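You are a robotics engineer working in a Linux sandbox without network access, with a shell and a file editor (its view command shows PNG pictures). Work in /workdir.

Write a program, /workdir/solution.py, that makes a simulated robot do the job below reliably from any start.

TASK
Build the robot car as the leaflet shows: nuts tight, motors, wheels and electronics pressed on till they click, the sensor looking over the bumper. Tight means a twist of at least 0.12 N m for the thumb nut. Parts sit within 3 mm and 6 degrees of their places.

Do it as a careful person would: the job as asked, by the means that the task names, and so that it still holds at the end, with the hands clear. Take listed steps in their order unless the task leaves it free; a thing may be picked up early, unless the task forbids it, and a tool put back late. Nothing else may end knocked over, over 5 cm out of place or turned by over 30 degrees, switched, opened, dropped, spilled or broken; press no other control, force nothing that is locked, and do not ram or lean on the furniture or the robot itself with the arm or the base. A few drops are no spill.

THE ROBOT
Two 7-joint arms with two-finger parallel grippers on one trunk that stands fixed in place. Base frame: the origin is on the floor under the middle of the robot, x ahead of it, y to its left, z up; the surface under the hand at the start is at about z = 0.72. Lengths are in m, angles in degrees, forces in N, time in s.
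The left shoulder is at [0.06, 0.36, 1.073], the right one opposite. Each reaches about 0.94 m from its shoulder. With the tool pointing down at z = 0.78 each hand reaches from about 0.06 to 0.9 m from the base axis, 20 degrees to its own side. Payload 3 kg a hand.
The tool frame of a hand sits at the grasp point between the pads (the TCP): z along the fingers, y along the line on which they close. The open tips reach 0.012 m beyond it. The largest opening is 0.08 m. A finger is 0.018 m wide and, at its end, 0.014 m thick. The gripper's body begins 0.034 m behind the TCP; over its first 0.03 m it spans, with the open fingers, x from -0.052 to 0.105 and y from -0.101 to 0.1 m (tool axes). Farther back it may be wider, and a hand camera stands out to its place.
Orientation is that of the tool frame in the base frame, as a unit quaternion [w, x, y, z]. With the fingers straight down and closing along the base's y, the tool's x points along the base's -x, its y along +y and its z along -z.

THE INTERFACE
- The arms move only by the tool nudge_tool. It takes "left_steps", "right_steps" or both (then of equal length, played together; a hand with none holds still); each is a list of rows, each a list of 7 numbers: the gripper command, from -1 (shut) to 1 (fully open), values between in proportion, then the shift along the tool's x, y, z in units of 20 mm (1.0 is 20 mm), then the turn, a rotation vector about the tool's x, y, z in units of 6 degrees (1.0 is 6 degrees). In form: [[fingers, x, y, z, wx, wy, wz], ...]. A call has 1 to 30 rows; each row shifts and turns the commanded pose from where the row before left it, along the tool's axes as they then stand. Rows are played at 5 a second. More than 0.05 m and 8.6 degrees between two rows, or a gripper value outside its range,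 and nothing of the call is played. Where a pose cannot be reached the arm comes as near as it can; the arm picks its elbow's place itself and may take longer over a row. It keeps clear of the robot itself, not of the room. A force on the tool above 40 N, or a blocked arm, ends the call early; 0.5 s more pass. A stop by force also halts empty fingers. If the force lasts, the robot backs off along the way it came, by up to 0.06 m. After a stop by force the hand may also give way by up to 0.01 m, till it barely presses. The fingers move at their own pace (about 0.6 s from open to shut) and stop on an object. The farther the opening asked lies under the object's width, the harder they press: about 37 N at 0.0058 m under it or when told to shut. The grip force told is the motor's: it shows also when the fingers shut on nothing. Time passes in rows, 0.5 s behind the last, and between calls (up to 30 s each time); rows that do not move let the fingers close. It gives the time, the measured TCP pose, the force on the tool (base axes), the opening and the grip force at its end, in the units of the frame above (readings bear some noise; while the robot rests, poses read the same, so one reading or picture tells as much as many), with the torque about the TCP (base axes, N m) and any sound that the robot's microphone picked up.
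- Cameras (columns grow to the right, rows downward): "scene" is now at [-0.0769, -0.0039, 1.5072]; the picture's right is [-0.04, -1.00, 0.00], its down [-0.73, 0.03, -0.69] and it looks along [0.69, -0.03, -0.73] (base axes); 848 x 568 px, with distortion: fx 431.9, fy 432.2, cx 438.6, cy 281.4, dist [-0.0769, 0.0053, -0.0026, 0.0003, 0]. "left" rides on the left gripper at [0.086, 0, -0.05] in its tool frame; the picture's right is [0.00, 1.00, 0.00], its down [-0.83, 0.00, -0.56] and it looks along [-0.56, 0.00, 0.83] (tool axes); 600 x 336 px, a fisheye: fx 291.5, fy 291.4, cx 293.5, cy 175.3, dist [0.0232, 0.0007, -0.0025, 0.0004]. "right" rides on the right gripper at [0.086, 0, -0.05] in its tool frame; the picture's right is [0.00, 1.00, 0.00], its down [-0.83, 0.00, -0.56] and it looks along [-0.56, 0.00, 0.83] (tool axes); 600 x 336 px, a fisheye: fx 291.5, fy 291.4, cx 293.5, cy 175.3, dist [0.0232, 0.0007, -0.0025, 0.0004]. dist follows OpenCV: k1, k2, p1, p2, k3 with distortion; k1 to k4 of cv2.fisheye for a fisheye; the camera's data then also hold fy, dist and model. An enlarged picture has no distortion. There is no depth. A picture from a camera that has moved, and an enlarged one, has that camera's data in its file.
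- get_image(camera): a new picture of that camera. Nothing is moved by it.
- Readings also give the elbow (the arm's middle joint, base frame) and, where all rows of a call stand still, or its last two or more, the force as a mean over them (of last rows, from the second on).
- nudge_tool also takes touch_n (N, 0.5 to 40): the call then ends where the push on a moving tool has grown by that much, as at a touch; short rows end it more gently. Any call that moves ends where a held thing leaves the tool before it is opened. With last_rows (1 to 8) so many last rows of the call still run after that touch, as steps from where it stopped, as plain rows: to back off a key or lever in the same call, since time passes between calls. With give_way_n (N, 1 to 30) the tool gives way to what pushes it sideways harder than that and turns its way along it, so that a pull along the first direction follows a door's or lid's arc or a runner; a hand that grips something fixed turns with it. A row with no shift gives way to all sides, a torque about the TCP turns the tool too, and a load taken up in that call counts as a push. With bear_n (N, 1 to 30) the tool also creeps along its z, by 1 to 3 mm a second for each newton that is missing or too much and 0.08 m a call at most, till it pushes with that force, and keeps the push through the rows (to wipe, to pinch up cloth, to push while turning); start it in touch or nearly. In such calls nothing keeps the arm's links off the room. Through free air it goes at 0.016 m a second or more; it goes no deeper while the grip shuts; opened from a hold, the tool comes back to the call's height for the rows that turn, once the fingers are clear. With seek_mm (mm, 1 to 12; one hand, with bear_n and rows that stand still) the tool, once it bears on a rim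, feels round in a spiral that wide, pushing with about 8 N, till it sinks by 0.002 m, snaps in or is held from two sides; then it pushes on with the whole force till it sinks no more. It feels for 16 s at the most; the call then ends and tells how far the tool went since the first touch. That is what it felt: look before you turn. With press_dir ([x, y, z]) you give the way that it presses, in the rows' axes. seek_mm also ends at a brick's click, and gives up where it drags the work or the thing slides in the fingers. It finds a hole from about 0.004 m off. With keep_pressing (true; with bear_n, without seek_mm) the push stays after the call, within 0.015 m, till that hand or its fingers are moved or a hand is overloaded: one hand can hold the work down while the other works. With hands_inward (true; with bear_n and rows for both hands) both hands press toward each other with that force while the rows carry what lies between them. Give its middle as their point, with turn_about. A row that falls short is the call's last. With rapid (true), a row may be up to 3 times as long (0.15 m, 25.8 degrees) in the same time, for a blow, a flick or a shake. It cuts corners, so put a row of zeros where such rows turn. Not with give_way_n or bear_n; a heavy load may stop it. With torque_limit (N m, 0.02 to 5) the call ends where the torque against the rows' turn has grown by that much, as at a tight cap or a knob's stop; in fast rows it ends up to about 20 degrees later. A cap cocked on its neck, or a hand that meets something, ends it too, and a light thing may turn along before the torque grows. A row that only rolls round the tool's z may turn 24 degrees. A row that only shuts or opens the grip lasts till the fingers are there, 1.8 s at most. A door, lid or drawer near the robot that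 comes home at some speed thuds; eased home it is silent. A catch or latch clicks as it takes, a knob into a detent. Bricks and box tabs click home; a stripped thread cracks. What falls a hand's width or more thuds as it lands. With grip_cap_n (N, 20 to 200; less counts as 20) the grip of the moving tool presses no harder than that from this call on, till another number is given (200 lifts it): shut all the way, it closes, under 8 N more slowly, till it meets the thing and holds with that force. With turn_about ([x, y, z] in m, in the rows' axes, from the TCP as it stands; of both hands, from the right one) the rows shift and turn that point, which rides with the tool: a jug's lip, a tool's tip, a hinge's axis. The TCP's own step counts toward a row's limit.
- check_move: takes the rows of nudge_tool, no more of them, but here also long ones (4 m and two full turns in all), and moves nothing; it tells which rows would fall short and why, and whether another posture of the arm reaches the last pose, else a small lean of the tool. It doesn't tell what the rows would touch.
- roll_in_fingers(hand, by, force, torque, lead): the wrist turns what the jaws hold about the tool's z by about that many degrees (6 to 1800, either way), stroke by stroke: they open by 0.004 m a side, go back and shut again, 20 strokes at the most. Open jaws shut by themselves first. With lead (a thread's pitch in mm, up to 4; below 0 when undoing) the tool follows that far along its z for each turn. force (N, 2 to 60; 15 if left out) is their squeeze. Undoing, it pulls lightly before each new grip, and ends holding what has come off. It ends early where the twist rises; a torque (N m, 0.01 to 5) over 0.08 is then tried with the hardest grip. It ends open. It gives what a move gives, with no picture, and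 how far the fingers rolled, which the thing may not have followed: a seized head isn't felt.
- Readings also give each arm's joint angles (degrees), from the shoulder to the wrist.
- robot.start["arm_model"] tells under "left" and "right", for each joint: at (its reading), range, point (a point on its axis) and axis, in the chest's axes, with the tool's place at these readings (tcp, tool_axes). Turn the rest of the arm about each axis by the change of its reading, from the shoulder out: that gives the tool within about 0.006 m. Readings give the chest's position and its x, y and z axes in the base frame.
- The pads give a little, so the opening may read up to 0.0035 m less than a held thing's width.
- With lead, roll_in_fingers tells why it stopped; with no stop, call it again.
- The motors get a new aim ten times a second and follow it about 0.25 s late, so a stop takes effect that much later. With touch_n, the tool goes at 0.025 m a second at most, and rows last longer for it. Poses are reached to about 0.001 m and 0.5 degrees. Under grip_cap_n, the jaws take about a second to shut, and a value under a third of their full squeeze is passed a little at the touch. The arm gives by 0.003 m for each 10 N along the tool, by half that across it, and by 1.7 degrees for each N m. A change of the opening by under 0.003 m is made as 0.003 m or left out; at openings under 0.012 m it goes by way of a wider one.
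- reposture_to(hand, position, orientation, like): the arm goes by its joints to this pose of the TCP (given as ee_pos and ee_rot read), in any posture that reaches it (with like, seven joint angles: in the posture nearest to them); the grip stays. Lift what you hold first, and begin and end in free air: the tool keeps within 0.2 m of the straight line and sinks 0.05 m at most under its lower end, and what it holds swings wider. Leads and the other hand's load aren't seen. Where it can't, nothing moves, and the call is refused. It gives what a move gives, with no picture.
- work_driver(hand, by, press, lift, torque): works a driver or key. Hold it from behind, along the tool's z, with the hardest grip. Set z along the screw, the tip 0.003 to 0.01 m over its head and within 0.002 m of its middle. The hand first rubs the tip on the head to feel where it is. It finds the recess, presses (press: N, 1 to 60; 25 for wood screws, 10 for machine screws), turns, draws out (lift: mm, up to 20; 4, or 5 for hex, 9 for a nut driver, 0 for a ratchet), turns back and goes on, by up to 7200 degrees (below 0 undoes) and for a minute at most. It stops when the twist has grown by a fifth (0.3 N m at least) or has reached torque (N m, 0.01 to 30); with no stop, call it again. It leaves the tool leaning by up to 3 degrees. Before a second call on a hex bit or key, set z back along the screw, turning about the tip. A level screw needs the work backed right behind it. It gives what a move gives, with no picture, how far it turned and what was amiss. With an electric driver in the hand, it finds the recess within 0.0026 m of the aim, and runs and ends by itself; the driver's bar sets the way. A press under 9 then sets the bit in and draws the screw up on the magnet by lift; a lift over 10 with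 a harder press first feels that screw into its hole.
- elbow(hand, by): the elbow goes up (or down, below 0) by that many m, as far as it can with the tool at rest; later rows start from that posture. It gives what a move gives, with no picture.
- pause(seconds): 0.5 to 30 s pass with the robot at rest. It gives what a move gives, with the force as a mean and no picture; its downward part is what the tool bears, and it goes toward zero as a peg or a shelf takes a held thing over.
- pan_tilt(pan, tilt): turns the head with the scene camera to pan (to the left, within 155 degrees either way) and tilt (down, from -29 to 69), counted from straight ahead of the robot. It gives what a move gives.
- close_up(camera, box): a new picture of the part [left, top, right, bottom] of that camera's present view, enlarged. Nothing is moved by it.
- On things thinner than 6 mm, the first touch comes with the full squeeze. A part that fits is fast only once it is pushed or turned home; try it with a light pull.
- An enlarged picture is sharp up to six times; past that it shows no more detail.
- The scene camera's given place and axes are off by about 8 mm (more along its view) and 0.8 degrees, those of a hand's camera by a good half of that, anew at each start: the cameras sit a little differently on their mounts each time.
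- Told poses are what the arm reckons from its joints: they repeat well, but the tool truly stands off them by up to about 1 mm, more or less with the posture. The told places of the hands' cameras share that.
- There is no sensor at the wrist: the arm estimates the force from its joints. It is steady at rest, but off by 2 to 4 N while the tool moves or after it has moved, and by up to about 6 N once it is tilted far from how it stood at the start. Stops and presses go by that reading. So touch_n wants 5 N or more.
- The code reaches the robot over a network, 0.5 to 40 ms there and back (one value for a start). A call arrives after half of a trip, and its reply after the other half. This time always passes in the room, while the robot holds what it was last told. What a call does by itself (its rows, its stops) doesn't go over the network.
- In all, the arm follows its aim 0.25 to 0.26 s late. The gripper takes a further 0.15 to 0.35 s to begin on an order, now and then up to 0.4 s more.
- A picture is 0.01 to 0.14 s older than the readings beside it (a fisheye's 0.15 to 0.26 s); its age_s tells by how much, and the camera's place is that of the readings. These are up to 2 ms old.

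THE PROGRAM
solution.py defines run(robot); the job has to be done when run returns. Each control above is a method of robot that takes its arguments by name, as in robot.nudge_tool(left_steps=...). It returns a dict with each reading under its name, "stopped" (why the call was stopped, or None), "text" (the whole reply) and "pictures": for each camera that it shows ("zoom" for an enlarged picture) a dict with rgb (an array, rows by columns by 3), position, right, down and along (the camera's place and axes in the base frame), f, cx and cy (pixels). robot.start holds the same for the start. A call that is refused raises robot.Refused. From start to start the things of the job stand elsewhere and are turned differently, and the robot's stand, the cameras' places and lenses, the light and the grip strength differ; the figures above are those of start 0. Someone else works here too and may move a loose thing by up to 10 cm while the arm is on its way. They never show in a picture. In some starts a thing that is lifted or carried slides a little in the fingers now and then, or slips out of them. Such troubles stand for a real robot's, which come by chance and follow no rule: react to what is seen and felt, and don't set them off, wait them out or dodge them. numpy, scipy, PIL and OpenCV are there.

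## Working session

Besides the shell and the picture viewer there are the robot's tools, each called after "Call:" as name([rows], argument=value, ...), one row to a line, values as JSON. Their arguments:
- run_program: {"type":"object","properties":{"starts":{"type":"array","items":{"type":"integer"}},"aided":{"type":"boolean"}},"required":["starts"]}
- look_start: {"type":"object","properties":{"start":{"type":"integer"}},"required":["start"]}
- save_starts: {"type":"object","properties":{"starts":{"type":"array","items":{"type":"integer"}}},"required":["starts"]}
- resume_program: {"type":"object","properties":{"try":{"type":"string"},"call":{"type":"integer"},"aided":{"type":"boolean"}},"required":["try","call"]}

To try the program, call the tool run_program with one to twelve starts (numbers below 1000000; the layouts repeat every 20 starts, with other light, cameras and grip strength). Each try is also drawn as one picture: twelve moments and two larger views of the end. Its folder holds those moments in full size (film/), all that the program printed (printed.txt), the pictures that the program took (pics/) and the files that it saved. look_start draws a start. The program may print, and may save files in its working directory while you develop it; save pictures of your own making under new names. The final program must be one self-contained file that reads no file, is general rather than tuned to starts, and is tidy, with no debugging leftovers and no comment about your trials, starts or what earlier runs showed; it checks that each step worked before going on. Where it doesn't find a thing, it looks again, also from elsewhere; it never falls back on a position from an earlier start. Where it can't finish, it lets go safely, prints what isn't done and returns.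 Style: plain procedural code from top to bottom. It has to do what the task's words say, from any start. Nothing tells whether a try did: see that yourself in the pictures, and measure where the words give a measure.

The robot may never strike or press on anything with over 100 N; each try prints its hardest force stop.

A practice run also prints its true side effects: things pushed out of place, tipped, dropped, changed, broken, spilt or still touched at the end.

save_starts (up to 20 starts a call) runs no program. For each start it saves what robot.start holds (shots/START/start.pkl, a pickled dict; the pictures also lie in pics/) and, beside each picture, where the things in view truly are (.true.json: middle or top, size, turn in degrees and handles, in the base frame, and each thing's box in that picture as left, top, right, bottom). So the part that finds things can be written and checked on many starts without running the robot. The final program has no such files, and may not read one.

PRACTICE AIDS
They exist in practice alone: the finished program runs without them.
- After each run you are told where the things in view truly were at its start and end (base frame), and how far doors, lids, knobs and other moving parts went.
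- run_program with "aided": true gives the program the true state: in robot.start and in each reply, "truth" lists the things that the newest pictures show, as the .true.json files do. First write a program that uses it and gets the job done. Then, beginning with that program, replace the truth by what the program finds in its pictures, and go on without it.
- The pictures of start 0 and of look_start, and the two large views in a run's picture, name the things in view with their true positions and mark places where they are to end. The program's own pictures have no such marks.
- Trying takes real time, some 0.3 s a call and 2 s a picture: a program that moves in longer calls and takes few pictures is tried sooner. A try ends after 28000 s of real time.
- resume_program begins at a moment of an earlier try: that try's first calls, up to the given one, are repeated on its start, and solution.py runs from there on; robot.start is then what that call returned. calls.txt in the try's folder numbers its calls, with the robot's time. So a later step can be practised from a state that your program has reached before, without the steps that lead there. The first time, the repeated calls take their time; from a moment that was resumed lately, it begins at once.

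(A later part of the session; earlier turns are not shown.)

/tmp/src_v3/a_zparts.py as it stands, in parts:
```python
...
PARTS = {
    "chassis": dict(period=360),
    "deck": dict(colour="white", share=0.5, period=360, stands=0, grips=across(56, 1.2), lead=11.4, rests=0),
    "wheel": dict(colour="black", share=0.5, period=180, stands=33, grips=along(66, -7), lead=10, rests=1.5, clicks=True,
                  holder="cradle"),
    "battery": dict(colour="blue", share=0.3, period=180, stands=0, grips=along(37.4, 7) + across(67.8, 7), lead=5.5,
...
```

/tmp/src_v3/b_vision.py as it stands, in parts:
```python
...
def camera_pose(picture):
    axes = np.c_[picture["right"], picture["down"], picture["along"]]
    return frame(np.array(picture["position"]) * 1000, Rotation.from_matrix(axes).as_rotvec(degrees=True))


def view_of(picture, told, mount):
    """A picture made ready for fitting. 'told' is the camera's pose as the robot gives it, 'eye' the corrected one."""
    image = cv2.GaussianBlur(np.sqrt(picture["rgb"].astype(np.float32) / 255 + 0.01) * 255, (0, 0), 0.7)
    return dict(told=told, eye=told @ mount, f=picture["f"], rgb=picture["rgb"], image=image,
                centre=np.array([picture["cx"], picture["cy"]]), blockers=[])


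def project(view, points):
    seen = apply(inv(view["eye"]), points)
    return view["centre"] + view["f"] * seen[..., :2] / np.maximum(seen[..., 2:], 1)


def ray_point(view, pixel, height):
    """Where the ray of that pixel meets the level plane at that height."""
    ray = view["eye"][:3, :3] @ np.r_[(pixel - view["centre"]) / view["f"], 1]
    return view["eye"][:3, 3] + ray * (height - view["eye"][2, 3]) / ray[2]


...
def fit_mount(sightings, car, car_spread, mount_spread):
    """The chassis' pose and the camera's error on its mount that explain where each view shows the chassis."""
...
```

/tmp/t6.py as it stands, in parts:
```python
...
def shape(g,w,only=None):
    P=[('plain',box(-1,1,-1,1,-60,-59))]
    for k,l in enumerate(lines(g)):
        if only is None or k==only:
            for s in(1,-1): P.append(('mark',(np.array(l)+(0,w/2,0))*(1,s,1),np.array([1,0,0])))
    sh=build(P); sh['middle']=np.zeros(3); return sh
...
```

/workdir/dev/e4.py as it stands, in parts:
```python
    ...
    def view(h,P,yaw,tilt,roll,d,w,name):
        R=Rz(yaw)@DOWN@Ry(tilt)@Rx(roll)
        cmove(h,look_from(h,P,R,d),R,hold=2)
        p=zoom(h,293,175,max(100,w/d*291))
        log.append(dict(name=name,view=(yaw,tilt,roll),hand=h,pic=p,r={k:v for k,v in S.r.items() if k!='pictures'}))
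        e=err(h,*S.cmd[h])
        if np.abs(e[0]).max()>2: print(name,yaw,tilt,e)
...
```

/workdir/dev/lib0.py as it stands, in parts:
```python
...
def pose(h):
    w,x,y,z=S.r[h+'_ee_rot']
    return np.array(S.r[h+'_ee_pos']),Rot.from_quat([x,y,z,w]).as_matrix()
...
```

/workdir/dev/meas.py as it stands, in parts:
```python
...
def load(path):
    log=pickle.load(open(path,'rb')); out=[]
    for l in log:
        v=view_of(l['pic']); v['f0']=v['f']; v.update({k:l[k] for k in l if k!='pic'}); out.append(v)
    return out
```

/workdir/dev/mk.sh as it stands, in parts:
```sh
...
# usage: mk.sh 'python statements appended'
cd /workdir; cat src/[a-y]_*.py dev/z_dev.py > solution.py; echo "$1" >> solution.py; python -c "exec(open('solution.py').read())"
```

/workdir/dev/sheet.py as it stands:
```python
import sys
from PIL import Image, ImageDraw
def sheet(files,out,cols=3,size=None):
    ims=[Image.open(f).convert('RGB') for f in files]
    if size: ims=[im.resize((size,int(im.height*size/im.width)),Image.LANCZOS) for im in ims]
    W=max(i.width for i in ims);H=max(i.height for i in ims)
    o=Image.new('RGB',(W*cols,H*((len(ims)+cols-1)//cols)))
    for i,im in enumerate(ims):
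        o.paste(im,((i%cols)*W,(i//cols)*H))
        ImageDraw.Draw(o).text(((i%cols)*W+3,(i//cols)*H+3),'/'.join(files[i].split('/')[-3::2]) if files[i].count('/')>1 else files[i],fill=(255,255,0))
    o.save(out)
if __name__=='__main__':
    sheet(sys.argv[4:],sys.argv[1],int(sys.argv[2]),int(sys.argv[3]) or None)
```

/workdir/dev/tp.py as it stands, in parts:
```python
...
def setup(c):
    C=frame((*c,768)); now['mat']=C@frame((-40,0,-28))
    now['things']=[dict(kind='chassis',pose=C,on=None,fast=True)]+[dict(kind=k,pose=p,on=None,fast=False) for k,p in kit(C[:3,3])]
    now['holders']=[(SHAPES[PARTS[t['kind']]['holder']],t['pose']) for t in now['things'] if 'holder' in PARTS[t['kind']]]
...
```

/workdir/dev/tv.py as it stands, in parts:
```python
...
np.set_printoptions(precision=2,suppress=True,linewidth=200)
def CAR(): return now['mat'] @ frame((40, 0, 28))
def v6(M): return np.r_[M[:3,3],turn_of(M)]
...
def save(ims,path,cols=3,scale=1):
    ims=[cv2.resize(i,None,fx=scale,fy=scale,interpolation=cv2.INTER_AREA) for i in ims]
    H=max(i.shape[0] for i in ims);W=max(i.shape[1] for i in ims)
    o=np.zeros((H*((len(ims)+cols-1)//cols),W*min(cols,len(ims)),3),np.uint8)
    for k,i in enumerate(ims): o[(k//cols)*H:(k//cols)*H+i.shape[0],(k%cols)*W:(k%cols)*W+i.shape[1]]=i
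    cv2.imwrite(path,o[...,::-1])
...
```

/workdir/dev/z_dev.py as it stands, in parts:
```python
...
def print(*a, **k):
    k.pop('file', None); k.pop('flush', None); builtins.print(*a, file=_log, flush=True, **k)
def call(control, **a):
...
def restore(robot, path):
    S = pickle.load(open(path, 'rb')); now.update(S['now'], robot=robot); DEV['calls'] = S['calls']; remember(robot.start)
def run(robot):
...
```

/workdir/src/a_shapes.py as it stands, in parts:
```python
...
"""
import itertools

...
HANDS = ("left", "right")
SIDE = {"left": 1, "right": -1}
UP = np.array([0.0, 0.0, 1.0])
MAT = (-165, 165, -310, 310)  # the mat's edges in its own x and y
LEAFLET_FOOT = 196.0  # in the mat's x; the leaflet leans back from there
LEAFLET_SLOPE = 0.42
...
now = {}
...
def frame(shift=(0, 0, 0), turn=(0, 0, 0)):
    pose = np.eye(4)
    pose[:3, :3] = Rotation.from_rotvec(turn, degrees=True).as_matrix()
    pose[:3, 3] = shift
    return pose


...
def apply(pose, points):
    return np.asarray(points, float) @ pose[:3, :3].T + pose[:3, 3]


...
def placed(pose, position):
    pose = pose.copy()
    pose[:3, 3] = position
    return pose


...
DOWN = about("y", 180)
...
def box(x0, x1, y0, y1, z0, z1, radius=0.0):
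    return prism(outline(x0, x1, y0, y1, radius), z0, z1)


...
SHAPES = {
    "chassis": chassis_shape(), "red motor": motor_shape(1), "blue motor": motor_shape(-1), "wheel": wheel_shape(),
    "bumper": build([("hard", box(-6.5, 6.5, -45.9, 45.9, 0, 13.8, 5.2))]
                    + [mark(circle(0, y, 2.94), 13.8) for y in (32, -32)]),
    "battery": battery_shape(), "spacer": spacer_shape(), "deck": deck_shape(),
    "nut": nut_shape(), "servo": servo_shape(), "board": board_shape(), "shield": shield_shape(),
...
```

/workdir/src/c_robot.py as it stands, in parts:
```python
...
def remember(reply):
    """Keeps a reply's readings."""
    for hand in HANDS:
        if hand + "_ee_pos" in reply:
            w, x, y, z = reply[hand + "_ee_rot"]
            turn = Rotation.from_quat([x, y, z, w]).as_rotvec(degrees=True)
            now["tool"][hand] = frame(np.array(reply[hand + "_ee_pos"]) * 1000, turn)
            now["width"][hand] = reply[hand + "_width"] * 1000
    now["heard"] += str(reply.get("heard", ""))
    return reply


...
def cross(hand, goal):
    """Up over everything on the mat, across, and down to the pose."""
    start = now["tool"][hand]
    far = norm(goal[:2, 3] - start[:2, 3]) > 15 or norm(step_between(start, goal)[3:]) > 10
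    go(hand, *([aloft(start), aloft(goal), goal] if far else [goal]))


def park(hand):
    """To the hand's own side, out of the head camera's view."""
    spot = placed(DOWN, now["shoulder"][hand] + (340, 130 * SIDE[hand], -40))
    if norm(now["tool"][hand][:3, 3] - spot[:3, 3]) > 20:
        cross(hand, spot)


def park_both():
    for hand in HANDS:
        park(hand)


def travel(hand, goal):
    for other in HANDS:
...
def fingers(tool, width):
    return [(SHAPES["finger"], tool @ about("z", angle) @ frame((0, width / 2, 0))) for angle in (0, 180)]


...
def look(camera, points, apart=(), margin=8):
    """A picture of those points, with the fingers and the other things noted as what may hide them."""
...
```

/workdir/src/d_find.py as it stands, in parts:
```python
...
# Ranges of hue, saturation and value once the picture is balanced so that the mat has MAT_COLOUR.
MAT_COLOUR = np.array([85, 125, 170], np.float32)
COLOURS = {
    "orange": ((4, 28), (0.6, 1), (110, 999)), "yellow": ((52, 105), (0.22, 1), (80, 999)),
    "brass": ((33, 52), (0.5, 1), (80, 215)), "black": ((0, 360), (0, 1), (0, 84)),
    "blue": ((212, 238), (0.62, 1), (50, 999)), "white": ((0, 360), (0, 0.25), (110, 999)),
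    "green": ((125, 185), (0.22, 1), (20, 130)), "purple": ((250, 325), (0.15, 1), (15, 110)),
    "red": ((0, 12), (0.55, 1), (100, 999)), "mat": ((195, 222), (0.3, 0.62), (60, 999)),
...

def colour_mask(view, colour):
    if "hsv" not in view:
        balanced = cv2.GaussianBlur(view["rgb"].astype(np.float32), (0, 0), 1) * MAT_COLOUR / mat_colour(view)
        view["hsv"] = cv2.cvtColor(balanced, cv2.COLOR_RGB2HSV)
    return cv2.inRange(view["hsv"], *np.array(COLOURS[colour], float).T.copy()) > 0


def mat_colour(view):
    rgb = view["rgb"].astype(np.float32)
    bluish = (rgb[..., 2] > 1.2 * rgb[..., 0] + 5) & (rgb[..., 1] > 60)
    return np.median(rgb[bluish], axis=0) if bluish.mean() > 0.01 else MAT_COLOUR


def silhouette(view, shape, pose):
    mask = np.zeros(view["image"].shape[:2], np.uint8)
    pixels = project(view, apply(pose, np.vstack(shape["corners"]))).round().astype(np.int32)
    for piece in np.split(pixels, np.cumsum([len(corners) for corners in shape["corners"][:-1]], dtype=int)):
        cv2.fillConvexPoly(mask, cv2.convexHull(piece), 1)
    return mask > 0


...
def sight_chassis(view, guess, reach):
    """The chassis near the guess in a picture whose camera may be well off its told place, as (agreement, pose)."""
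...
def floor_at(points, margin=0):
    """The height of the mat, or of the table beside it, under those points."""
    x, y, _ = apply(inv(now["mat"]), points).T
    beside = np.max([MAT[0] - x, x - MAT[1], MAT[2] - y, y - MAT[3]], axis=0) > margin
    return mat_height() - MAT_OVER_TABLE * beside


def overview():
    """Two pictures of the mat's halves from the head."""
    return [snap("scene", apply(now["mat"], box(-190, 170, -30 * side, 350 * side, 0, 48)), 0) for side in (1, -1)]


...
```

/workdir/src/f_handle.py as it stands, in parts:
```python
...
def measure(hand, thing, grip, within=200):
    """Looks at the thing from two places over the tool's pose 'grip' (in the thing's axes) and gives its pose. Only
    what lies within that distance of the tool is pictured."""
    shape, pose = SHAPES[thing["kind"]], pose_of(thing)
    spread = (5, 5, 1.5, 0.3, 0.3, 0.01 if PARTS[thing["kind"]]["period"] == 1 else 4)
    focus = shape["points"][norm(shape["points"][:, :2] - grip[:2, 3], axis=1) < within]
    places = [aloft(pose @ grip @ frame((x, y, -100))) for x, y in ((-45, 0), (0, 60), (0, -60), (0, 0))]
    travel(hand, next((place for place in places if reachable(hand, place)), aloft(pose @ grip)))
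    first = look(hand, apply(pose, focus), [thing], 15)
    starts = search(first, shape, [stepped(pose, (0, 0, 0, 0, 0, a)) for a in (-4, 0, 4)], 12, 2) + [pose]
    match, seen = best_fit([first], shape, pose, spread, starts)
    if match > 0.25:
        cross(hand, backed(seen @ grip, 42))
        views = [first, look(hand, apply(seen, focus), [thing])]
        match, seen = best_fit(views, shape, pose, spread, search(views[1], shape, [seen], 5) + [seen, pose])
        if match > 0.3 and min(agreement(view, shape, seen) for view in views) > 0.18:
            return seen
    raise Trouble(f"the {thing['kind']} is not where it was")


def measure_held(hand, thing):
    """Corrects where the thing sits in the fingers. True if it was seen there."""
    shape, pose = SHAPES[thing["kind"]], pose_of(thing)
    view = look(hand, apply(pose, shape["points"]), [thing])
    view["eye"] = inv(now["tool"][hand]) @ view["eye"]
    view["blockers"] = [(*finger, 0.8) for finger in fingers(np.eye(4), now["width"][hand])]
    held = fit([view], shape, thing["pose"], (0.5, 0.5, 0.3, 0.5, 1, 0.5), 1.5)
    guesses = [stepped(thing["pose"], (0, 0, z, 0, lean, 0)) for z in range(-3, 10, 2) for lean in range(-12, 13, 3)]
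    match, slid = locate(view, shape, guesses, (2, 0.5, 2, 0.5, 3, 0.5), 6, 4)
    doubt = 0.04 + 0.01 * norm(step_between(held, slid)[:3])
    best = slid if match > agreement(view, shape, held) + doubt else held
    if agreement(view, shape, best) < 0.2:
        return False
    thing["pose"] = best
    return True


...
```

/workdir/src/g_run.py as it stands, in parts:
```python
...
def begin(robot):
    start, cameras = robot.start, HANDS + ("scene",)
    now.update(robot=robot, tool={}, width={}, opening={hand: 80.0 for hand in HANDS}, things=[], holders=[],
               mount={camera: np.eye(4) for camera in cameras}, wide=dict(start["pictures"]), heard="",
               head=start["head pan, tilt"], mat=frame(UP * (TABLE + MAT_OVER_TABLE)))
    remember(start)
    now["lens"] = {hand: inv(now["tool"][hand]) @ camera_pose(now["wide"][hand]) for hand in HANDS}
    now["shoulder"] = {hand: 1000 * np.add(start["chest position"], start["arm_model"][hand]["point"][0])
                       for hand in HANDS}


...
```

View /tmp/b.png

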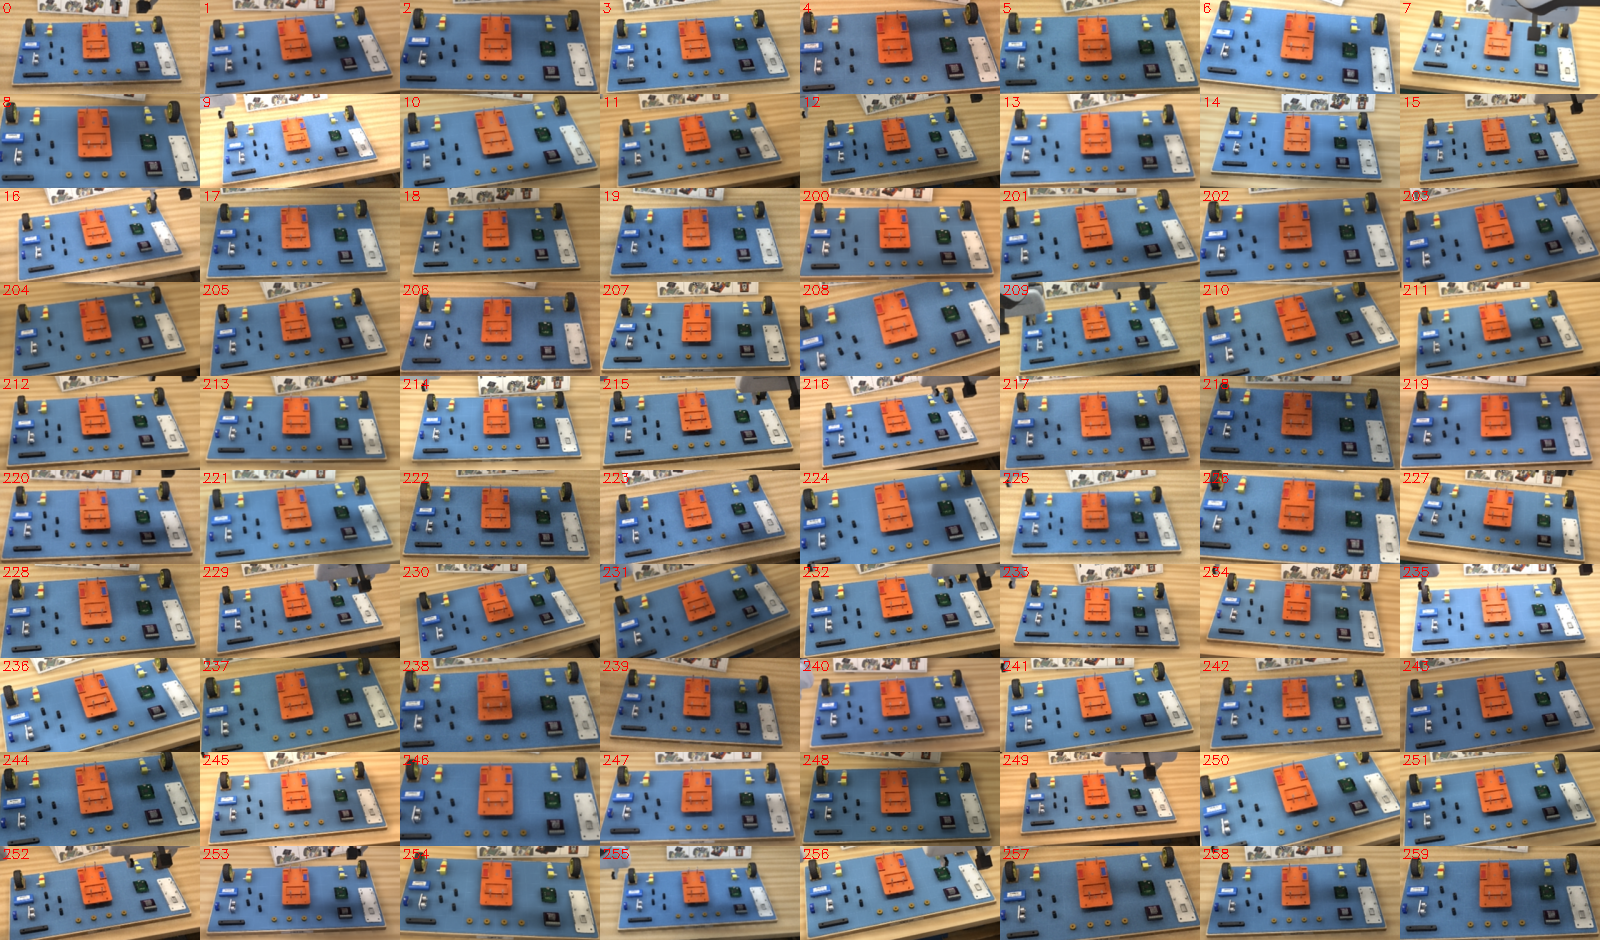

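```bash
cd /workdir; cat > dev/lights.py <<'E'
"""Builds /tmp/lights.pkl: head pictures under many lights with a calibrated eye and the true chassis pose."""
exec(open('/workdir/dev/tv.py').read())
import json
def car_from(T):
    b=next(t for t in T if t['name']=='battery pack'); assert abs(b['yaw']+90)<1; c=np.array(b['centre'])*1000; return frame((c[0]+9,c[1]-255,768))
def calib(v,car):
    m,seen=sight_chassis(v,car,40); return m,fit_mount([(v,seen)],car,[.01]*6,(10,10,20,1,1,1))[1]
def mk(l,mount=np.eye(4)): return view_of(dict(rgb=l['rgb'],f=l['f'],cx=l['centre'][0],cy=l['centre'][1]),l['told'],mount)
out={}
if __name__=='__main__':
  for d in sorted(glob.glob('/workdir/shots/*'),key=lambda s:int(s.split('/')[-1])):
    S=pickle.load(open(d+'/start.pkl','rb')); p=S['pictures']['scene']; car=car_from(json.load(open(d+'/pics/000_scene.true.json'))['things'])
    K=np.array([[p['f'],0,p['cx']],[0,p['fy'],p['cy']],[0,0,1]]); told=camera_pose(p); z=2.5
    c=apply(inv(told),apply(car,(-30,0,-28))); f=p['f']*z; centre=np.array([550,280])-f*c[:2]/c[2]
    mx,my=cv2.initUndistortRectifyMap(K,np.array(p['dist']),None,np.array([[f,0,centre[0]],[0,f,centre[1]],[0,0,1]]),(1100,560),cv2.CV_32F)
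    l=dict(rgb=cv2.remap(p['rgb'],mx,my,cv2.INTER_CUBIC),f=f,centre=centre,told=told)
    m,mount=calib(mk(l),car); out['w'+d.split('/')[-1]]=dict(car=car,mount=mount,views=[l],match=m)
  for f in sorted(glob.glob('/workdir/runs/031*/light.pkl')):
    L=pickle.load(open(f,'rb')); m,mount=calib(mk(L['views'][0]),L['car']); out['z'+f.split('start')[1].split('/')[0]]=dict(car=L['car'],mount=mount,views=L['views'][2:],matview=L['views'][1],match=m)
  for f in sorted(glob.glob('/workdir/runs/0*/ov/views_cal*')):
    V=[v for v in pickle.load(open(f,'rb')) if v['camera']=='scene']; n=f.split('start')[1].split('/')[0]
    if len(V)<3: continue
    car=out['w%d'%(int(n)%20)]['car']; m,mount=calib(mk(V[0]),car); out['z'+n]=dict(car=car,mount=mount,views=[{k:v[k] for k in ('rgb','f','centre','told')} for v in V[-2:]],match=m)
  for n in (72,76):
    P=[]
    for k in sorted(glob.glob(f'/workdir/runs/030_start{n}/pics/*zoom*.json')):
        j=json.load(open(k))
        if j['position'][2]>1.4: P.append(dict(rgb=cv2.imread(k[:-4]+'png')[...,::-1].copy(),f=j['f'],centre=np.array([j['cx'],j['cy']]),told=camera_pose(j)))
    car=out['w%d'%(n%20)]['car']; m,mount=calib(mk(P[0]),car); out[f'z{n}']=dict(car=car,mount=mount,views=P[2:4],matview=P[1],match=m)
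  pickle.dump(out,open('/tmp/lights.pkl','wb'))
  print({k:round(v['match'],2) for k,v in out.items()})
  print([k for k in out if k[0]=='w' and norm(out[k]['car']-out['w%d'%(int(k[1:])%20)]['car'])>1])
E
ls runs/030_start76/pics | sed -n 5,12p; time python dev/lights.py 2>&1 | sed 's/np.float32//g; s/np.float64//g' | cut -c1-2500
```

```text
000_scene.json
000_scene.png
004_scene.json
004_scene.png
005_zoom.json
005_zoom.png
008_zoom.json
008_zoom.png
{'w0': (0.43), 'w1': (0.47), 'w2': (0.5), 'w3': (0.46), 'w4': (0.48), 'w5': (0.45), 'w6': (0.47), 'w7': (0.39), 'w8': (0.54), 'w9': (0.41), 'w10': (0.51), 'w11': (0.43), 'w12': (0.41), 'w13': (0.46), 'w14': (0.48), 'w15': (0.44), 'w16': (0.44), 'w17': (0.47), 'w18': (0.44), 'w19': (0.42), 'w200': (0.49), 'w201': (0.46), 'w202': (0.47), 'w203': (0.5), 'w204': (0.43), 'w205': (0.44), 'w206': (0.47), 'w207': (0.52), 'w208': (0.45), 'w209': (0.38), 'w210': (0.47), 'w211': (0.43), 'w212': (0.49), 'w213': (0.46), 'w214': (0.48), 'w215': (0.45), 'w216': (0.43), 'w217': (0.46), 'w218': (0.4), 'w219': (0.46), 'w220': (0.46), 'w221': (0.48), 'w222': (0.43), 'w223': (0.43), 'w224': (0.49), 'w225': (0.37), 'w226': (0.45), 'w227': (0.44), 'w228': (0.49), 'w229': (0.43), 'w230': (0.49), 'w231': (0.44), 'w232': (0.47), 'w233': (0.46), 'w234': (0.46), 'w235': (0.46), 'w236': (0.52), 'w237': (0.45), 'w238': (0.41), 'w239': (0.4), 'w240': (0.43), 'w241': (0.49), 'w242': (0.38), 'w243': (0.49), 'w244': (0.48), 'w245': (0.47), 'w246': (0.49), 'w247': (0.5), 'w248': (0.49), 'w249': (0.44), 'w250': (0.51), 'w251': (0.49), 'w252': (0.45), 'w253': (0.49), 'w254': (0.52), 'w255': (0.42), 'w256': (0.51), 'w257': (0.46), 'w258': (0.47), 'w259': (0.47), 'z100': (0.76), 'z101': (0.75), 'z102': (0.79), 'z103': (0.72), 'z104': (0.8), 'z105': (0.75), 'z106':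 (0.67), 'z107': (0.75), 'z108': (0.64), 'z109': (0.67), 'z110': (0.75), 'z111': (0.77), 'z8': (0.79), 'z64': (0.69), 'z67': (0.73), 'z69': (0.76), 'z70': (0.77), 'z71': (0.77), 'z72': (0.75), 'z76': (0.74)}
[]
real	1m34.596s
user	1m30.354s
sys	0m4.378s
```

```bash
cd /workdir; cat > /tmp/cs.py <<'E'
exec(open('/workdir/dev/lights.py').read().split("out={}")[0])
D=pickle.load(open('/tmp/lights.pkl','rb'))
# mat size
for n in ('z100','z101','z104','z106','z109','z110','z72','z76'):
    d=D[n]; v=mk(d['matview'],d['mount']); car=d['car']
    m=colour_mask(v,'mat').astype(np.uint8); k,lab,st,_=cv2.connectedComponentsWithStats(m); px=np.argwhere(lab==1+st[1:,4].argmax())[:,::-1]
    P=np.array([ray_point(v,p,740) for p in px[::7]])-car[:3,3]; print(n,np.percentile(P[:,0],[.2,99.8]).round(1),np.percentile(P[:,1],[.1,99.9]).round(1))
rows={}
for n,d in D.items():
    for l in d['views']:
        v=mk(l,d['mount']); mc=mat_colour(v); rows.setdefault('matraw',[]).append((n,mc))
        for k,p in kit(d['car'][:3,3])+[('chassis',d['car'])]:
            m=cv2.erode(sil(v,SHAPES[k],p).astype(np.uint8),np.ones((3,3)))>0
            pp=project(v,p[:3,3])
            if m.sum()<50 or not (20<pp[0]<m.shape[1]-20): continue
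            col=PARTS[k].get('colour','orange'); rows.setdefault(k,[]).append((n,np.r_[colour_mask(v,col)[m].mean(),np.median(v['hsv'][m],0),colour_mask(v,'mat')[m].mean()]))
for k,r in rows.items():
    A=np.array([x[1] for x in r]); z=np.array([x[0][0]=='z' for x in r])
    print(k,PARTS.get(k,{}).get('share'),'Z',np.percentile(A[z],[0,50,100],axis=0).T.round(2).tolist(),'W',np.percentile(A[~z],[2,98],axis=0).T.round(2).tolist()[:1],r[A[:,0].argmin()][0])
E
python /tmp/cs.py
```

```text
z100 [-183.8  134.3] [-303.6  304.5]
z101 [-183.7  134.3] [-303.2  304.7]
z104 [-183.9  134.6] [-304.1  304.8]
z106 [-183.6  134.5] [-303.5  304.1]
z109 [-183.6  134. ] [-302.9  304.7]
z110 [-183.8  134.8] [-303.2  304.6]
z72 [-183.9  134.3] [-304.   304.9]
z76 [-183.8  135.1] [-303.2  304.2]
matraw None Z [[67.0, 96.0, 139.0], [97.0, 129.5, 155.0], [134.0, 164.0, 212.0]] W [[67.48, 127.26]] w218
wheel 0.5 Z [[0.73, 0.82, 0.93], [57.27, 219.83, 244.3], [0.04, 0.07, 0.13], [49.34, 53.88, 61.74], [0.0, 0.0, 0.01]] W [[0.33, 0.9]] w209
red motor 0.25 Z [[0.29, 0.6, 0.64], [58.84, 66.63, 107.03], [0.25, 0.4, 0.47], [159.35, 203.82, 228.3], [0.0, 0.0, 0.01]] W [[0.18, 0.57]] w7
blue motor 0.25 Z [[0.32, 0.6, 0.64], [65.47, 69.86, 125.76], [0.26, 0.42, 0.45], [168.15, 176.69, 200.79], [0.03, 0.05, 0.08]] W [[0.11, 0.58]] w229
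battery 0.3 Z [[0.58, 0.62, 0.65], [217.34, 218.88, 219.48], [0.66, 0.69, 0.71], [188.87, 204.41, 213.86], [0.11, 0.14, 0.21]] W [[0.43, 0.55]] w9
servo 0.4 Z [[0.74, 0.76, 0.81], [225.66, 226.54, 227.68], [0.73, 0.74, 0.75], [118.0, 128.86, 144.48], [0.04, 0.07, 0.09]] W [[0.58, 0.76]] w209
sensor 0.1 Z [[0.3, 0.63, 0.72], [204.79, 214.16, 218.8], [0.05, 0.12, 0.28], [132.01, 145.99, 164.24], [0.08, 0.13, 0.27]] W [[0.51, 0.74]] z76
bumper 0.6 Z [[0.97, 0.99, 1.0], [212.76, 216.3, 220.24], [0.09, 0.17, 0.24], [55.29, 63.17, 68.77], [0.01, 0.03, 0.04]] W [[0.55, 0.92]] w17
spacer 0.6 Z [[0.93, 0.97, 0.99], [212.61, 214.82, 216.71], [0.41, 0.48, 0.54], [39.77, 44.01, 49.54], [0.06, 0.1, 0.14]] W [[0.61, 0.88]] w225
nut 0.25 Z [[0.5, 0.59, 0.66], [40.92, 42.68, 46.92], [0.54, 0.59, 0.63], [116.86, 139.26, 165.28], [0.0, 0.0, 0.01]] W [[0.15, 0.4]] w9
deck 0.5 Z [[0.41, 0.97, 0.98], [71.75, 177.56, 206.73], [0.02, 0.04, 0.26], [203.81, 216.44, 233.49], [0.0, 0.0, 0.02]] W [[0.93, 0.99]] z76
board 0.2 Z [[0.64, 0.68, 0.71], [153.34, 156.28, 160.22], [0.46, 0.51, 0.55], [49.89, 52.43, 53.2], [0.03, 0.04, 0.05]] W [[0.57, 0.72]] w217
shield 0.08 Z [[0.33, 0.35, 0.4], [229.14, 238.79, 246.22], [0.23, 0.26, 0.31], [52.25, 56.36, 63.57], [0.0, 0.02, 0.1]] W [[0.15, 0.33]] w227
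chassis None Z [[0.25, 0.89, 0.91], [18.26, 19.91, 28.57], [0.51, 0.72, 0.76], [155.37, 211.13, 235.9], [0.0, 0.0, 0.0]] W [[0.28, 0.88]] w7
```

```bash
cd /workdir; cat > /tmp/cs2.py <<'E'
exec(open('/workdir/dev/lights.py').read().split("out={}")[0])
D=pickle.load(open('/tmp/lights.pkl','rb'))
R=[]
for n,d in D.items():
    v=mk(d['views'][-1],d['mount']); C=d['car']; im=cv2.GaussianBlur(v['rgb'].astype(np.float32),(0,0),1)
    def at(P): return np.median([im[int(y),int(x)] for x,y in project(v,apply(C,P))],0)
    R.append([mat_colour(v),at([(x,-268+y,-24.6) for x in(-70,-60,-50,-40,-150) for y in(-8,0,8)]),at([(x,y,0) for x in(-5,5,15,50,60) for y in(-12,0,12)]),at([(81+x,-185+y,-5.8) for x in(-26,-23,-20) for y in(-4,0,4)]),at([(x,-120,-28) for x in(-100,-90,-80,-20,-10)])])
R=np.array(R); names=list(D); np.save('/tmp/R.npy',R)
o=np.argsort(R[:,0,1])
for i in list(o[::12])+list(o[-6:]): print(names[i],R[i].round().astype(int).tolist())
for M,p in [(1e9,2),(300,4),(270,4),(260,4),(260,6),(260,8),(270,8),(257,10),(260,3),(280,2)]:
    g=R/(1-(R/M)**p)**(1/p); B=g[:,1:4]/g[:,:1]*MAT_COLOUR; H=cv2.cvtColor(B.astype(np.float32),cv2.COLOR_RGB2HSV)
    print(M,p,'deck s',np.percentile(H[:,0,1],[0,50,100]).round(2),'v',np.percentile(H[:,0,2],[0,100]).round(),'| chassis h',np.percentile(H[:,1,0],[0,50,100]).round(),'s',np.percentile(H[:,1,1],[0,50,100]).round(2),'| motor h',np.percentile(H[:,2,0],[2,50,98]).round(),'s',np.percentile(H[:,2,1],[2,50,98]).round(2))
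E
python /tmp/cs2.py
```

```text
w248 [[64, 89, 110], [174, 169, 150], [179, 81, 36], [168, 159, 71], [66, 91, 114]]
w204 [[78, 104, 127], [210, 197, 172], [196, 85, 37], [207, 190, 99], [77, 103, 124]]
w240 [[82, 110, 153], [214, 204, 202], [236, 107, 54], [239, 225, 131], [79, 107, 149]]
w210 [[88, 116, 142], [210, 199, 179], [227, 105, 47], [182, 167, 78], [74, 100, 125]]
w3 [[86, 121, 161], [215, 214, 207], [232, 113, 56], [243, 242, 136], [78, 112, 149]]
w234 [[97, 125, 151], [235, 217, 192], [245, 115, 57], [242, 226, 117], [91, 117, 143]]
w227 [[98, 130, 161], [248, 237, 219], [253, 127, 65], [255, 253, 153], [85, 114, 145]]
z8 [[101, 141, 179], [255, 253, 239], [255, 135, 70], [255, 255, 136], [105, 147, 187]]
z76 [[139, 154, 173], [254, 243, 220], [254, 149, 87], [255, 243, 162], [143, 158, 176]]
z69 [[104, 149, 206], [250, 250, 250], [252, 142, 85], [253, 253, 165], [108, 155, 214]]
z72 [[109, 150, 189], [235, 238, 235], [235, 147, 92], [235, 237, 172], [113, 156, 196]]
z76 [[139, 154, 173], [254, 243, 220], [254, 149, 87], [255, 243, 162], [143, 158, 176]]
w235 [[126, 169, 221], [255, 255, 255], [254, 170, 116], [255, 255, 218], [128, 175, 229]]
w7 [[129, 170, 205], [255, 255, 255], [255, 175, 116], [254, 255, 201], [130, 175, 212]]
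w9 [[132, 173, 223], [254, 253, 254], [254, 170, 98], [255, 255, 203], [124, 163, 211]]
1000000000.0 2 deck s [0.02 0.04 0.28] v [171. 253.] | chassis h [18. 20. 32.] s [0.43 0.74 0.77] | motor h [ 59.  65. 118.] s [0.11 0.42 0.51]
300 4 deck s [0.01 0.05 0.19] v [174. 274.] | chassis h [16. 18. 26.] s [0.55 0.77 0.8 ] | motor h [57. 62. 84.] s [0.25 0.49 0.57]
270 4 deck s [0.02 0.07 0.23] v [176. 328.] | chassis h [13. 16. 20.] s [0.64 0.79 0.83] | motor h [50. 59. 76.] s [0.37 0.54 0.65]
260 4 deck s [0.03 0.09 0.34] v [177. 404.] | chassis h [10. 15. 18.] s [0.68 0.8  0.86] | motor h [41. 58. 77.] s [0.42 0.57 0.71]
260 6 deck s [0.02 0.05 0.21] v [173. 314.] | chassis h [13. 17. 20.] s [0.61 0.77 0.82] | motor h [47. 61. 81.] s [0.33 0.51 0.63]
260 8 deck s [0.01 0.04 0.18] v [172. 280.] | chassis h [15. 18. 23.] s [0.56 0.76 0.8 ] | motor h [51. 62. 84.] s [0.28 0.48 0.58]
270 8 deck s [0.02 0.04 0.21] v [171. 257.] | chassis h [17. 19. 27.] s [0.5  0.75 0.78] | motor h [57. 63. 92.] s [0.22 0.45 0.53]
257 10 deck s [0.01 0.04 0.19] v [171. 281.] | chassis h [15. 19. 23.] s [0.56 0.75 0.79] | motor h [48. 62. 80.] s [0.27 0.47 0.58]
260 3 deck s [0.04 0.14 0.46] v [185. 532.] | chassis h [ 7. 13. 16.] s [0.74 0.84 0.9 ] | motor h [37. 56. 77.] s [0.47 0.64 0.79]
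280 2 deck s [0.04 0.2  0.43] v [200. 502.] | chassis h [ 9. 12. 15.] s [0.78 0.86 0.9 ] | motor h [43. 54. 69.] s [0.53 0.68 0.78]
```

```bash
cd /workdir; python dev/sheet.py /tmp/a.png 3 530 runs/030_start72/ov/{0189_s,0209_s,0228_s,0240_s,0201_r,0205_r}_2.jpg; sed -n 222,232p runs/030_start72/calls.txt
```

```text
222 624.8 s nudge_tool
223 626.5 s nudge_tool
224 626.5 s close_up
225 628.5 s nudge_tool
226 630.5 s nudge_tool
227 635.0 s nudge_tool
228 635.0 s close_up
229 636.1 s close_up
230 636.1 s close_up
231 653.3 s nudge_tool
232 653.3 s close_up
```

View /tmp/a.png

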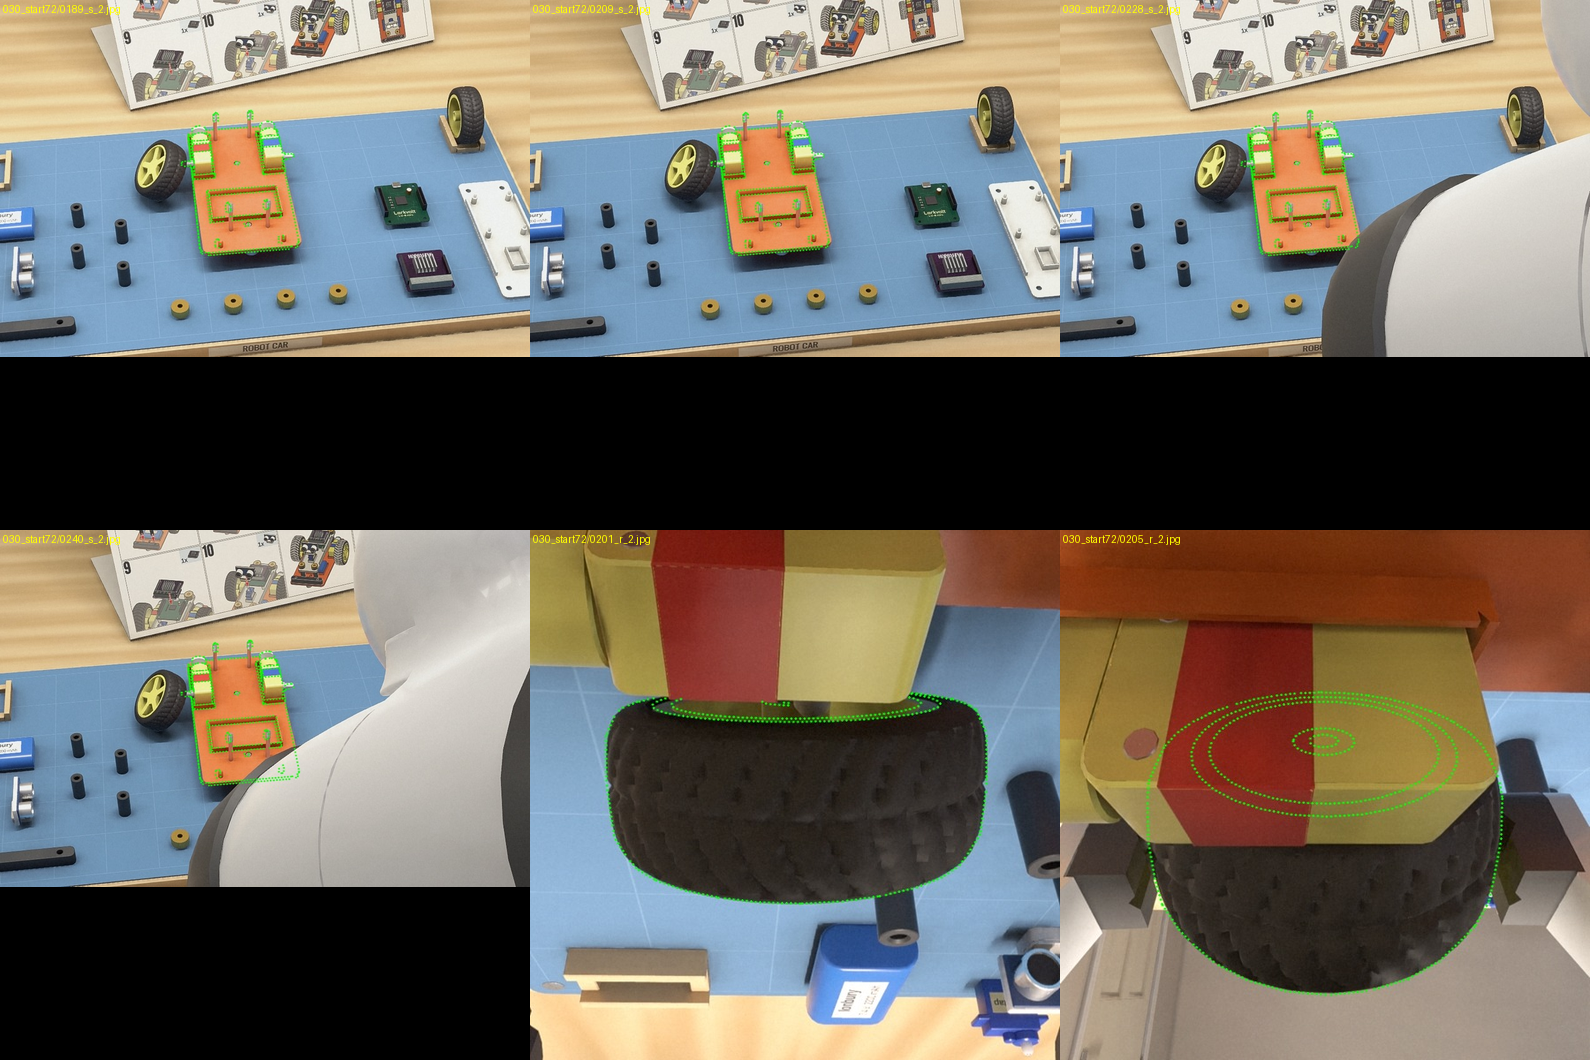

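```bash
cd /workdir; cat > /tmp/ed.py <<'E'
def sub(path, old, new, n=1):
    path='/workdir/'+path
    s=open(path).read(); assert s.count(old)>=1, (path, old); open(path,'w').write(s.replace(old,new) if n==0 else s.replace(old,new,n))
def between(path, a, b, new):
    path='/workdir/'+path
    s=open(path).read(); i=s.index(a); j=s.index(b,i) if b else len(s); open(path,'w').write(s[:i]+new+s[j:])
A,Z,B,C,D,P,H,G=['src/%s.py'%n for n in 'a_shapes a_zparts b_vision c_robot d_find e_plan f_handle g_run'.split()]
E
python - <<'E'
exec(open('/tmp/ed.py').read())
sub(A,'MAT = (-165, 165, -310, 310)','MAT = (-160, 160, -305, 305)')
sub(A,'LEAFLET_FOOT = 196.0','LEAFLET_FOOT = 180.0')
for f in ('dev/z_dev.py','dev/tv.py'): sub(f,'frame((40, 0, 28))','frame((24.5, 0, 28))')
sub('dev/tp.py','(-40,0,-28)','(-24.5,0,-28)')
sub(D,'''box(-190, 170, -30 * side, 350 * side, 0, 48)''','''box(-205, 165, -30 * side, 350 * side, 0, 48)''')
sub(D,'''    beside = np.max([MAT[0] - x, x - MAT[1], MAT[2] - y, y - MAT[3]], axis=0) > margin''','''    beside = np.max([MAT[0] - x, x - MAT[1], MAT[2] - y, y - MAT[3]], axis=0) > MAT_RIM + margin''')
sub(A,'LEAFLET_FOOT =','MAT_RIM = 5.0  # how far the board under the mat stands out\nLEAFLET_FOOT =')
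between(D,'def colour_mask','def silhouette','''def colour_mask(view, colour):
    """The pixels of that colour, once the camera's flattening of highlights and its colour cast are taken out."""
    if "hsv" not in view:
        rgb = cv2.GaussianBlur(view["rgb"].astype(np.float32), (0, 0), 1)
        rgb /= (1 - (rgb / 263) ** 6) ** (1 / 6)
        bluish = (rgb[..., 2] > 1.15 * rgb[..., 0] + 5) & (rgb[..., 1] > 60)
        mat = np.median(rgb[bluish], axis=0) if bluish.mean() > 0.01 else MAT_COLOUR
        view["hsv"] = cv2.cvtColor(rgb * MAT_COLOUR / mat, cv2.COLOR_RGB2HSV)
    return cv2.inRange(view["hsv"], *np.array(COLOURS[colour], float).T.copy()) > 0


''')
# posture at park
sub(C,'''            now["width"][hand] = reply[hand + "_width"] * 1000
''','''            now["width"][hand] = reply[hand + "_width"] * 1000
            now["joints"][hand] = np.array(reply[hand + "_joint angles"])
''')
between(C,'def park(hand)','def park_both','''def park(hand):
    """To the hand's own side, out of the head camera's view. The elbow wanders with time and is brought back."""
    spot = placed(DOWN, now["shoulder"][hand] + (340, 130 * SIDE[hand], -40))
    if norm(now["tool"][hand][:3, 3] - spot[:3, 3]) > 20:
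        cross(hand, spot)
    posture = now["parked"].setdefault(hand, now["joints"][hand])
    if np.abs(now["joints"][hand] - posture).max() > 12:
        with contextlib.suppress(now["robot"].Refused):
            call("reposture_to", hand=hand, position=(spot[:3, 3] / 1000).tolist(), orientation=[0, 0, 1, 0],
                 like=posture.tolist())


''')
sub(A,'import itertools','import contextlib\nimport itertools')
sub(G,'''    now.update(robot=robot, tool={}, width={}, opening={hand: 80.0 for hand in HANDS}, things=[], holders=[],
               mount={camera: np.eye(4) for camera in cameras}, wide=dict(start["pictures"]), heard="",
''','''    now.update(robot=robot, tool={}, width={}, joints={}, parked={}, opening={hand: 80.0 for hand in HANDS}, heard="",
               things=[], holders=[], mount={camera: np.eye(4) for camera in cameras}, wide=dict(start["pictures"]),
''')
sub(H,'''    view["eye"] = inv(now["tool"][hand]) @ view["eye"]
    view["blockers"] = [(*finger, 0.8) for finger in fingers(np.eye(4), now["width"][hand])]
''','''    to_tool = inv(now["tool"][hand])
    view.update(eye=to_tool @ view["eye"], blockers=[(other, to_tool @ at, grow) for other, at, grow in view["blockers"]])
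''')
sub(H,'''look(hand, apply(pose, focus), [thing], 15)''','''look(hand, apply(pose, focus), [thing], 20)''')
sub(H,'''for a in (-4, 0, 4)], 12, 2)''','''for a in (-4, 0, 4)], 20, 2)''')
sub('dev/z_dev.py',"now.update(S['now'], robot=robot)","now.update(joints={}, parked={}); now.update(S['now'], robot=robot)")
E
sed -i 's/mc=mat_colour(v); rows.setdefault(.matraw.,\[\]).append((n,mc))/pass/; s/^for n in (.z100.*/for n in ():/' /tmp/cs.py; python /tmp/cs.py
```

```text
wheel 0.5 Z [[0.73, 0.82, 0.93], [58.21, 211.92, 229.55], [0.04, 0.07, 0.13], [49.06, 53.27, 61.36], [0.0, 0.0, 0.01]] W [[0.33, 0.9]] w209
red motor 0.25 Z [[0.46, 0.58, 0.6], [57.77, 62.28, 78.47], [0.3, 0.47, 0.49], [186.44, 220.15, 238.02], [0.0, 0.0, 0.01]] W [[0.35, 0.53]] w4
blue motor 0.25 Z [[0.44, 0.59, 0.65], [64.63, 70.45, 82.86], [0.31, 0.44, 0.46], [168.23, 177.78, 201.45], [0.03, 0.05, 0.07]] W [[0.24, 0.58]] w229
battery 0.3 Z [[0.6, 0.63, 0.66], [218.77, 219.67, 220.21], [0.68, 0.7, 0.71], [199.98, 210.47, 221.27], [0.06, 0.1, 0.17]] W [[0.46, 0.58]] w246
servo 0.4 Z [[0.74, 0.76, 0.81], [225.69, 226.59, 227.86], [0.73, 0.74, 0.75], [117.14, 125.17, 143.81], [0.04, 0.07, 0.09]] W [[0.57, 0.76]] w209
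sensor 0.1 Z [[0.54, 0.63, 0.72], [200.5, 213.69, 216.01], [0.05, 0.1, 0.19], [131.47, 144.49, 164.27], [0.08, 0.13, 0.25]] W [[0.48, 0.74]] w245
bumper 0.6 Z [[0.97, 0.99, 1.0], [212.39, 215.34, 217.33], [0.1, 0.16, 0.23], [53.92, 62.79, 68.47], [0.01, 0.03, 0.04]] W [[0.59, 0.92]] w219
spacer 0.6 Z [[0.94, 0.97, 0.99], [212.49, 214.54, 215.7], [0.41, 0.47, 0.53], [39.73, 43.11, 48.81], [0.06, 0.09, 0.13]] W [[0.62, 0.88]] w225
nut 0.25 Z [[0.51, 0.6, 0.66], [40.99, 41.97, 44.31], [0.56, 0.59, 0.62], [119.08, 139.63, 167.48], [0.0, 0.0, 0.01]] W [[0.16, 0.4]] w14
deck 0.5 Z [[0.96, 0.97, 0.98], [43.12, 82.27, 193.0], [0.03, 0.05, 0.12], [221.05, 232.74, 262.72], [0.0, 0.0, 0.01]] W [[0.93, 0.99]] w251
board 0.2 Z [[0.63, 0.68, 0.72], [153.25, 155.54, 157.31], [0.45, 0.51, 0.55], [49.77, 52.11, 52.89], [0.03, 0.04, 0.05]] W [[0.58, 0.73]] w217
shield 0.08 Z [[0.32, 0.35, 0.39], [228.95, 238.88, 244.37], [0.22, 0.26, 0.3], [51.87, 55.79, 63.12], [0.0, 0.01, 0.1]] W [[0.15, 0.32]] w227
chassis None Z [[0.59, 0.9, 0.92], [14.63, 16.71, 19.22], [0.62, 0.76, 0.79], [203.18, 235.52, 282.31], [0.0, 0.0, 0.0]] W [[0.79, 0.88]] w7
```

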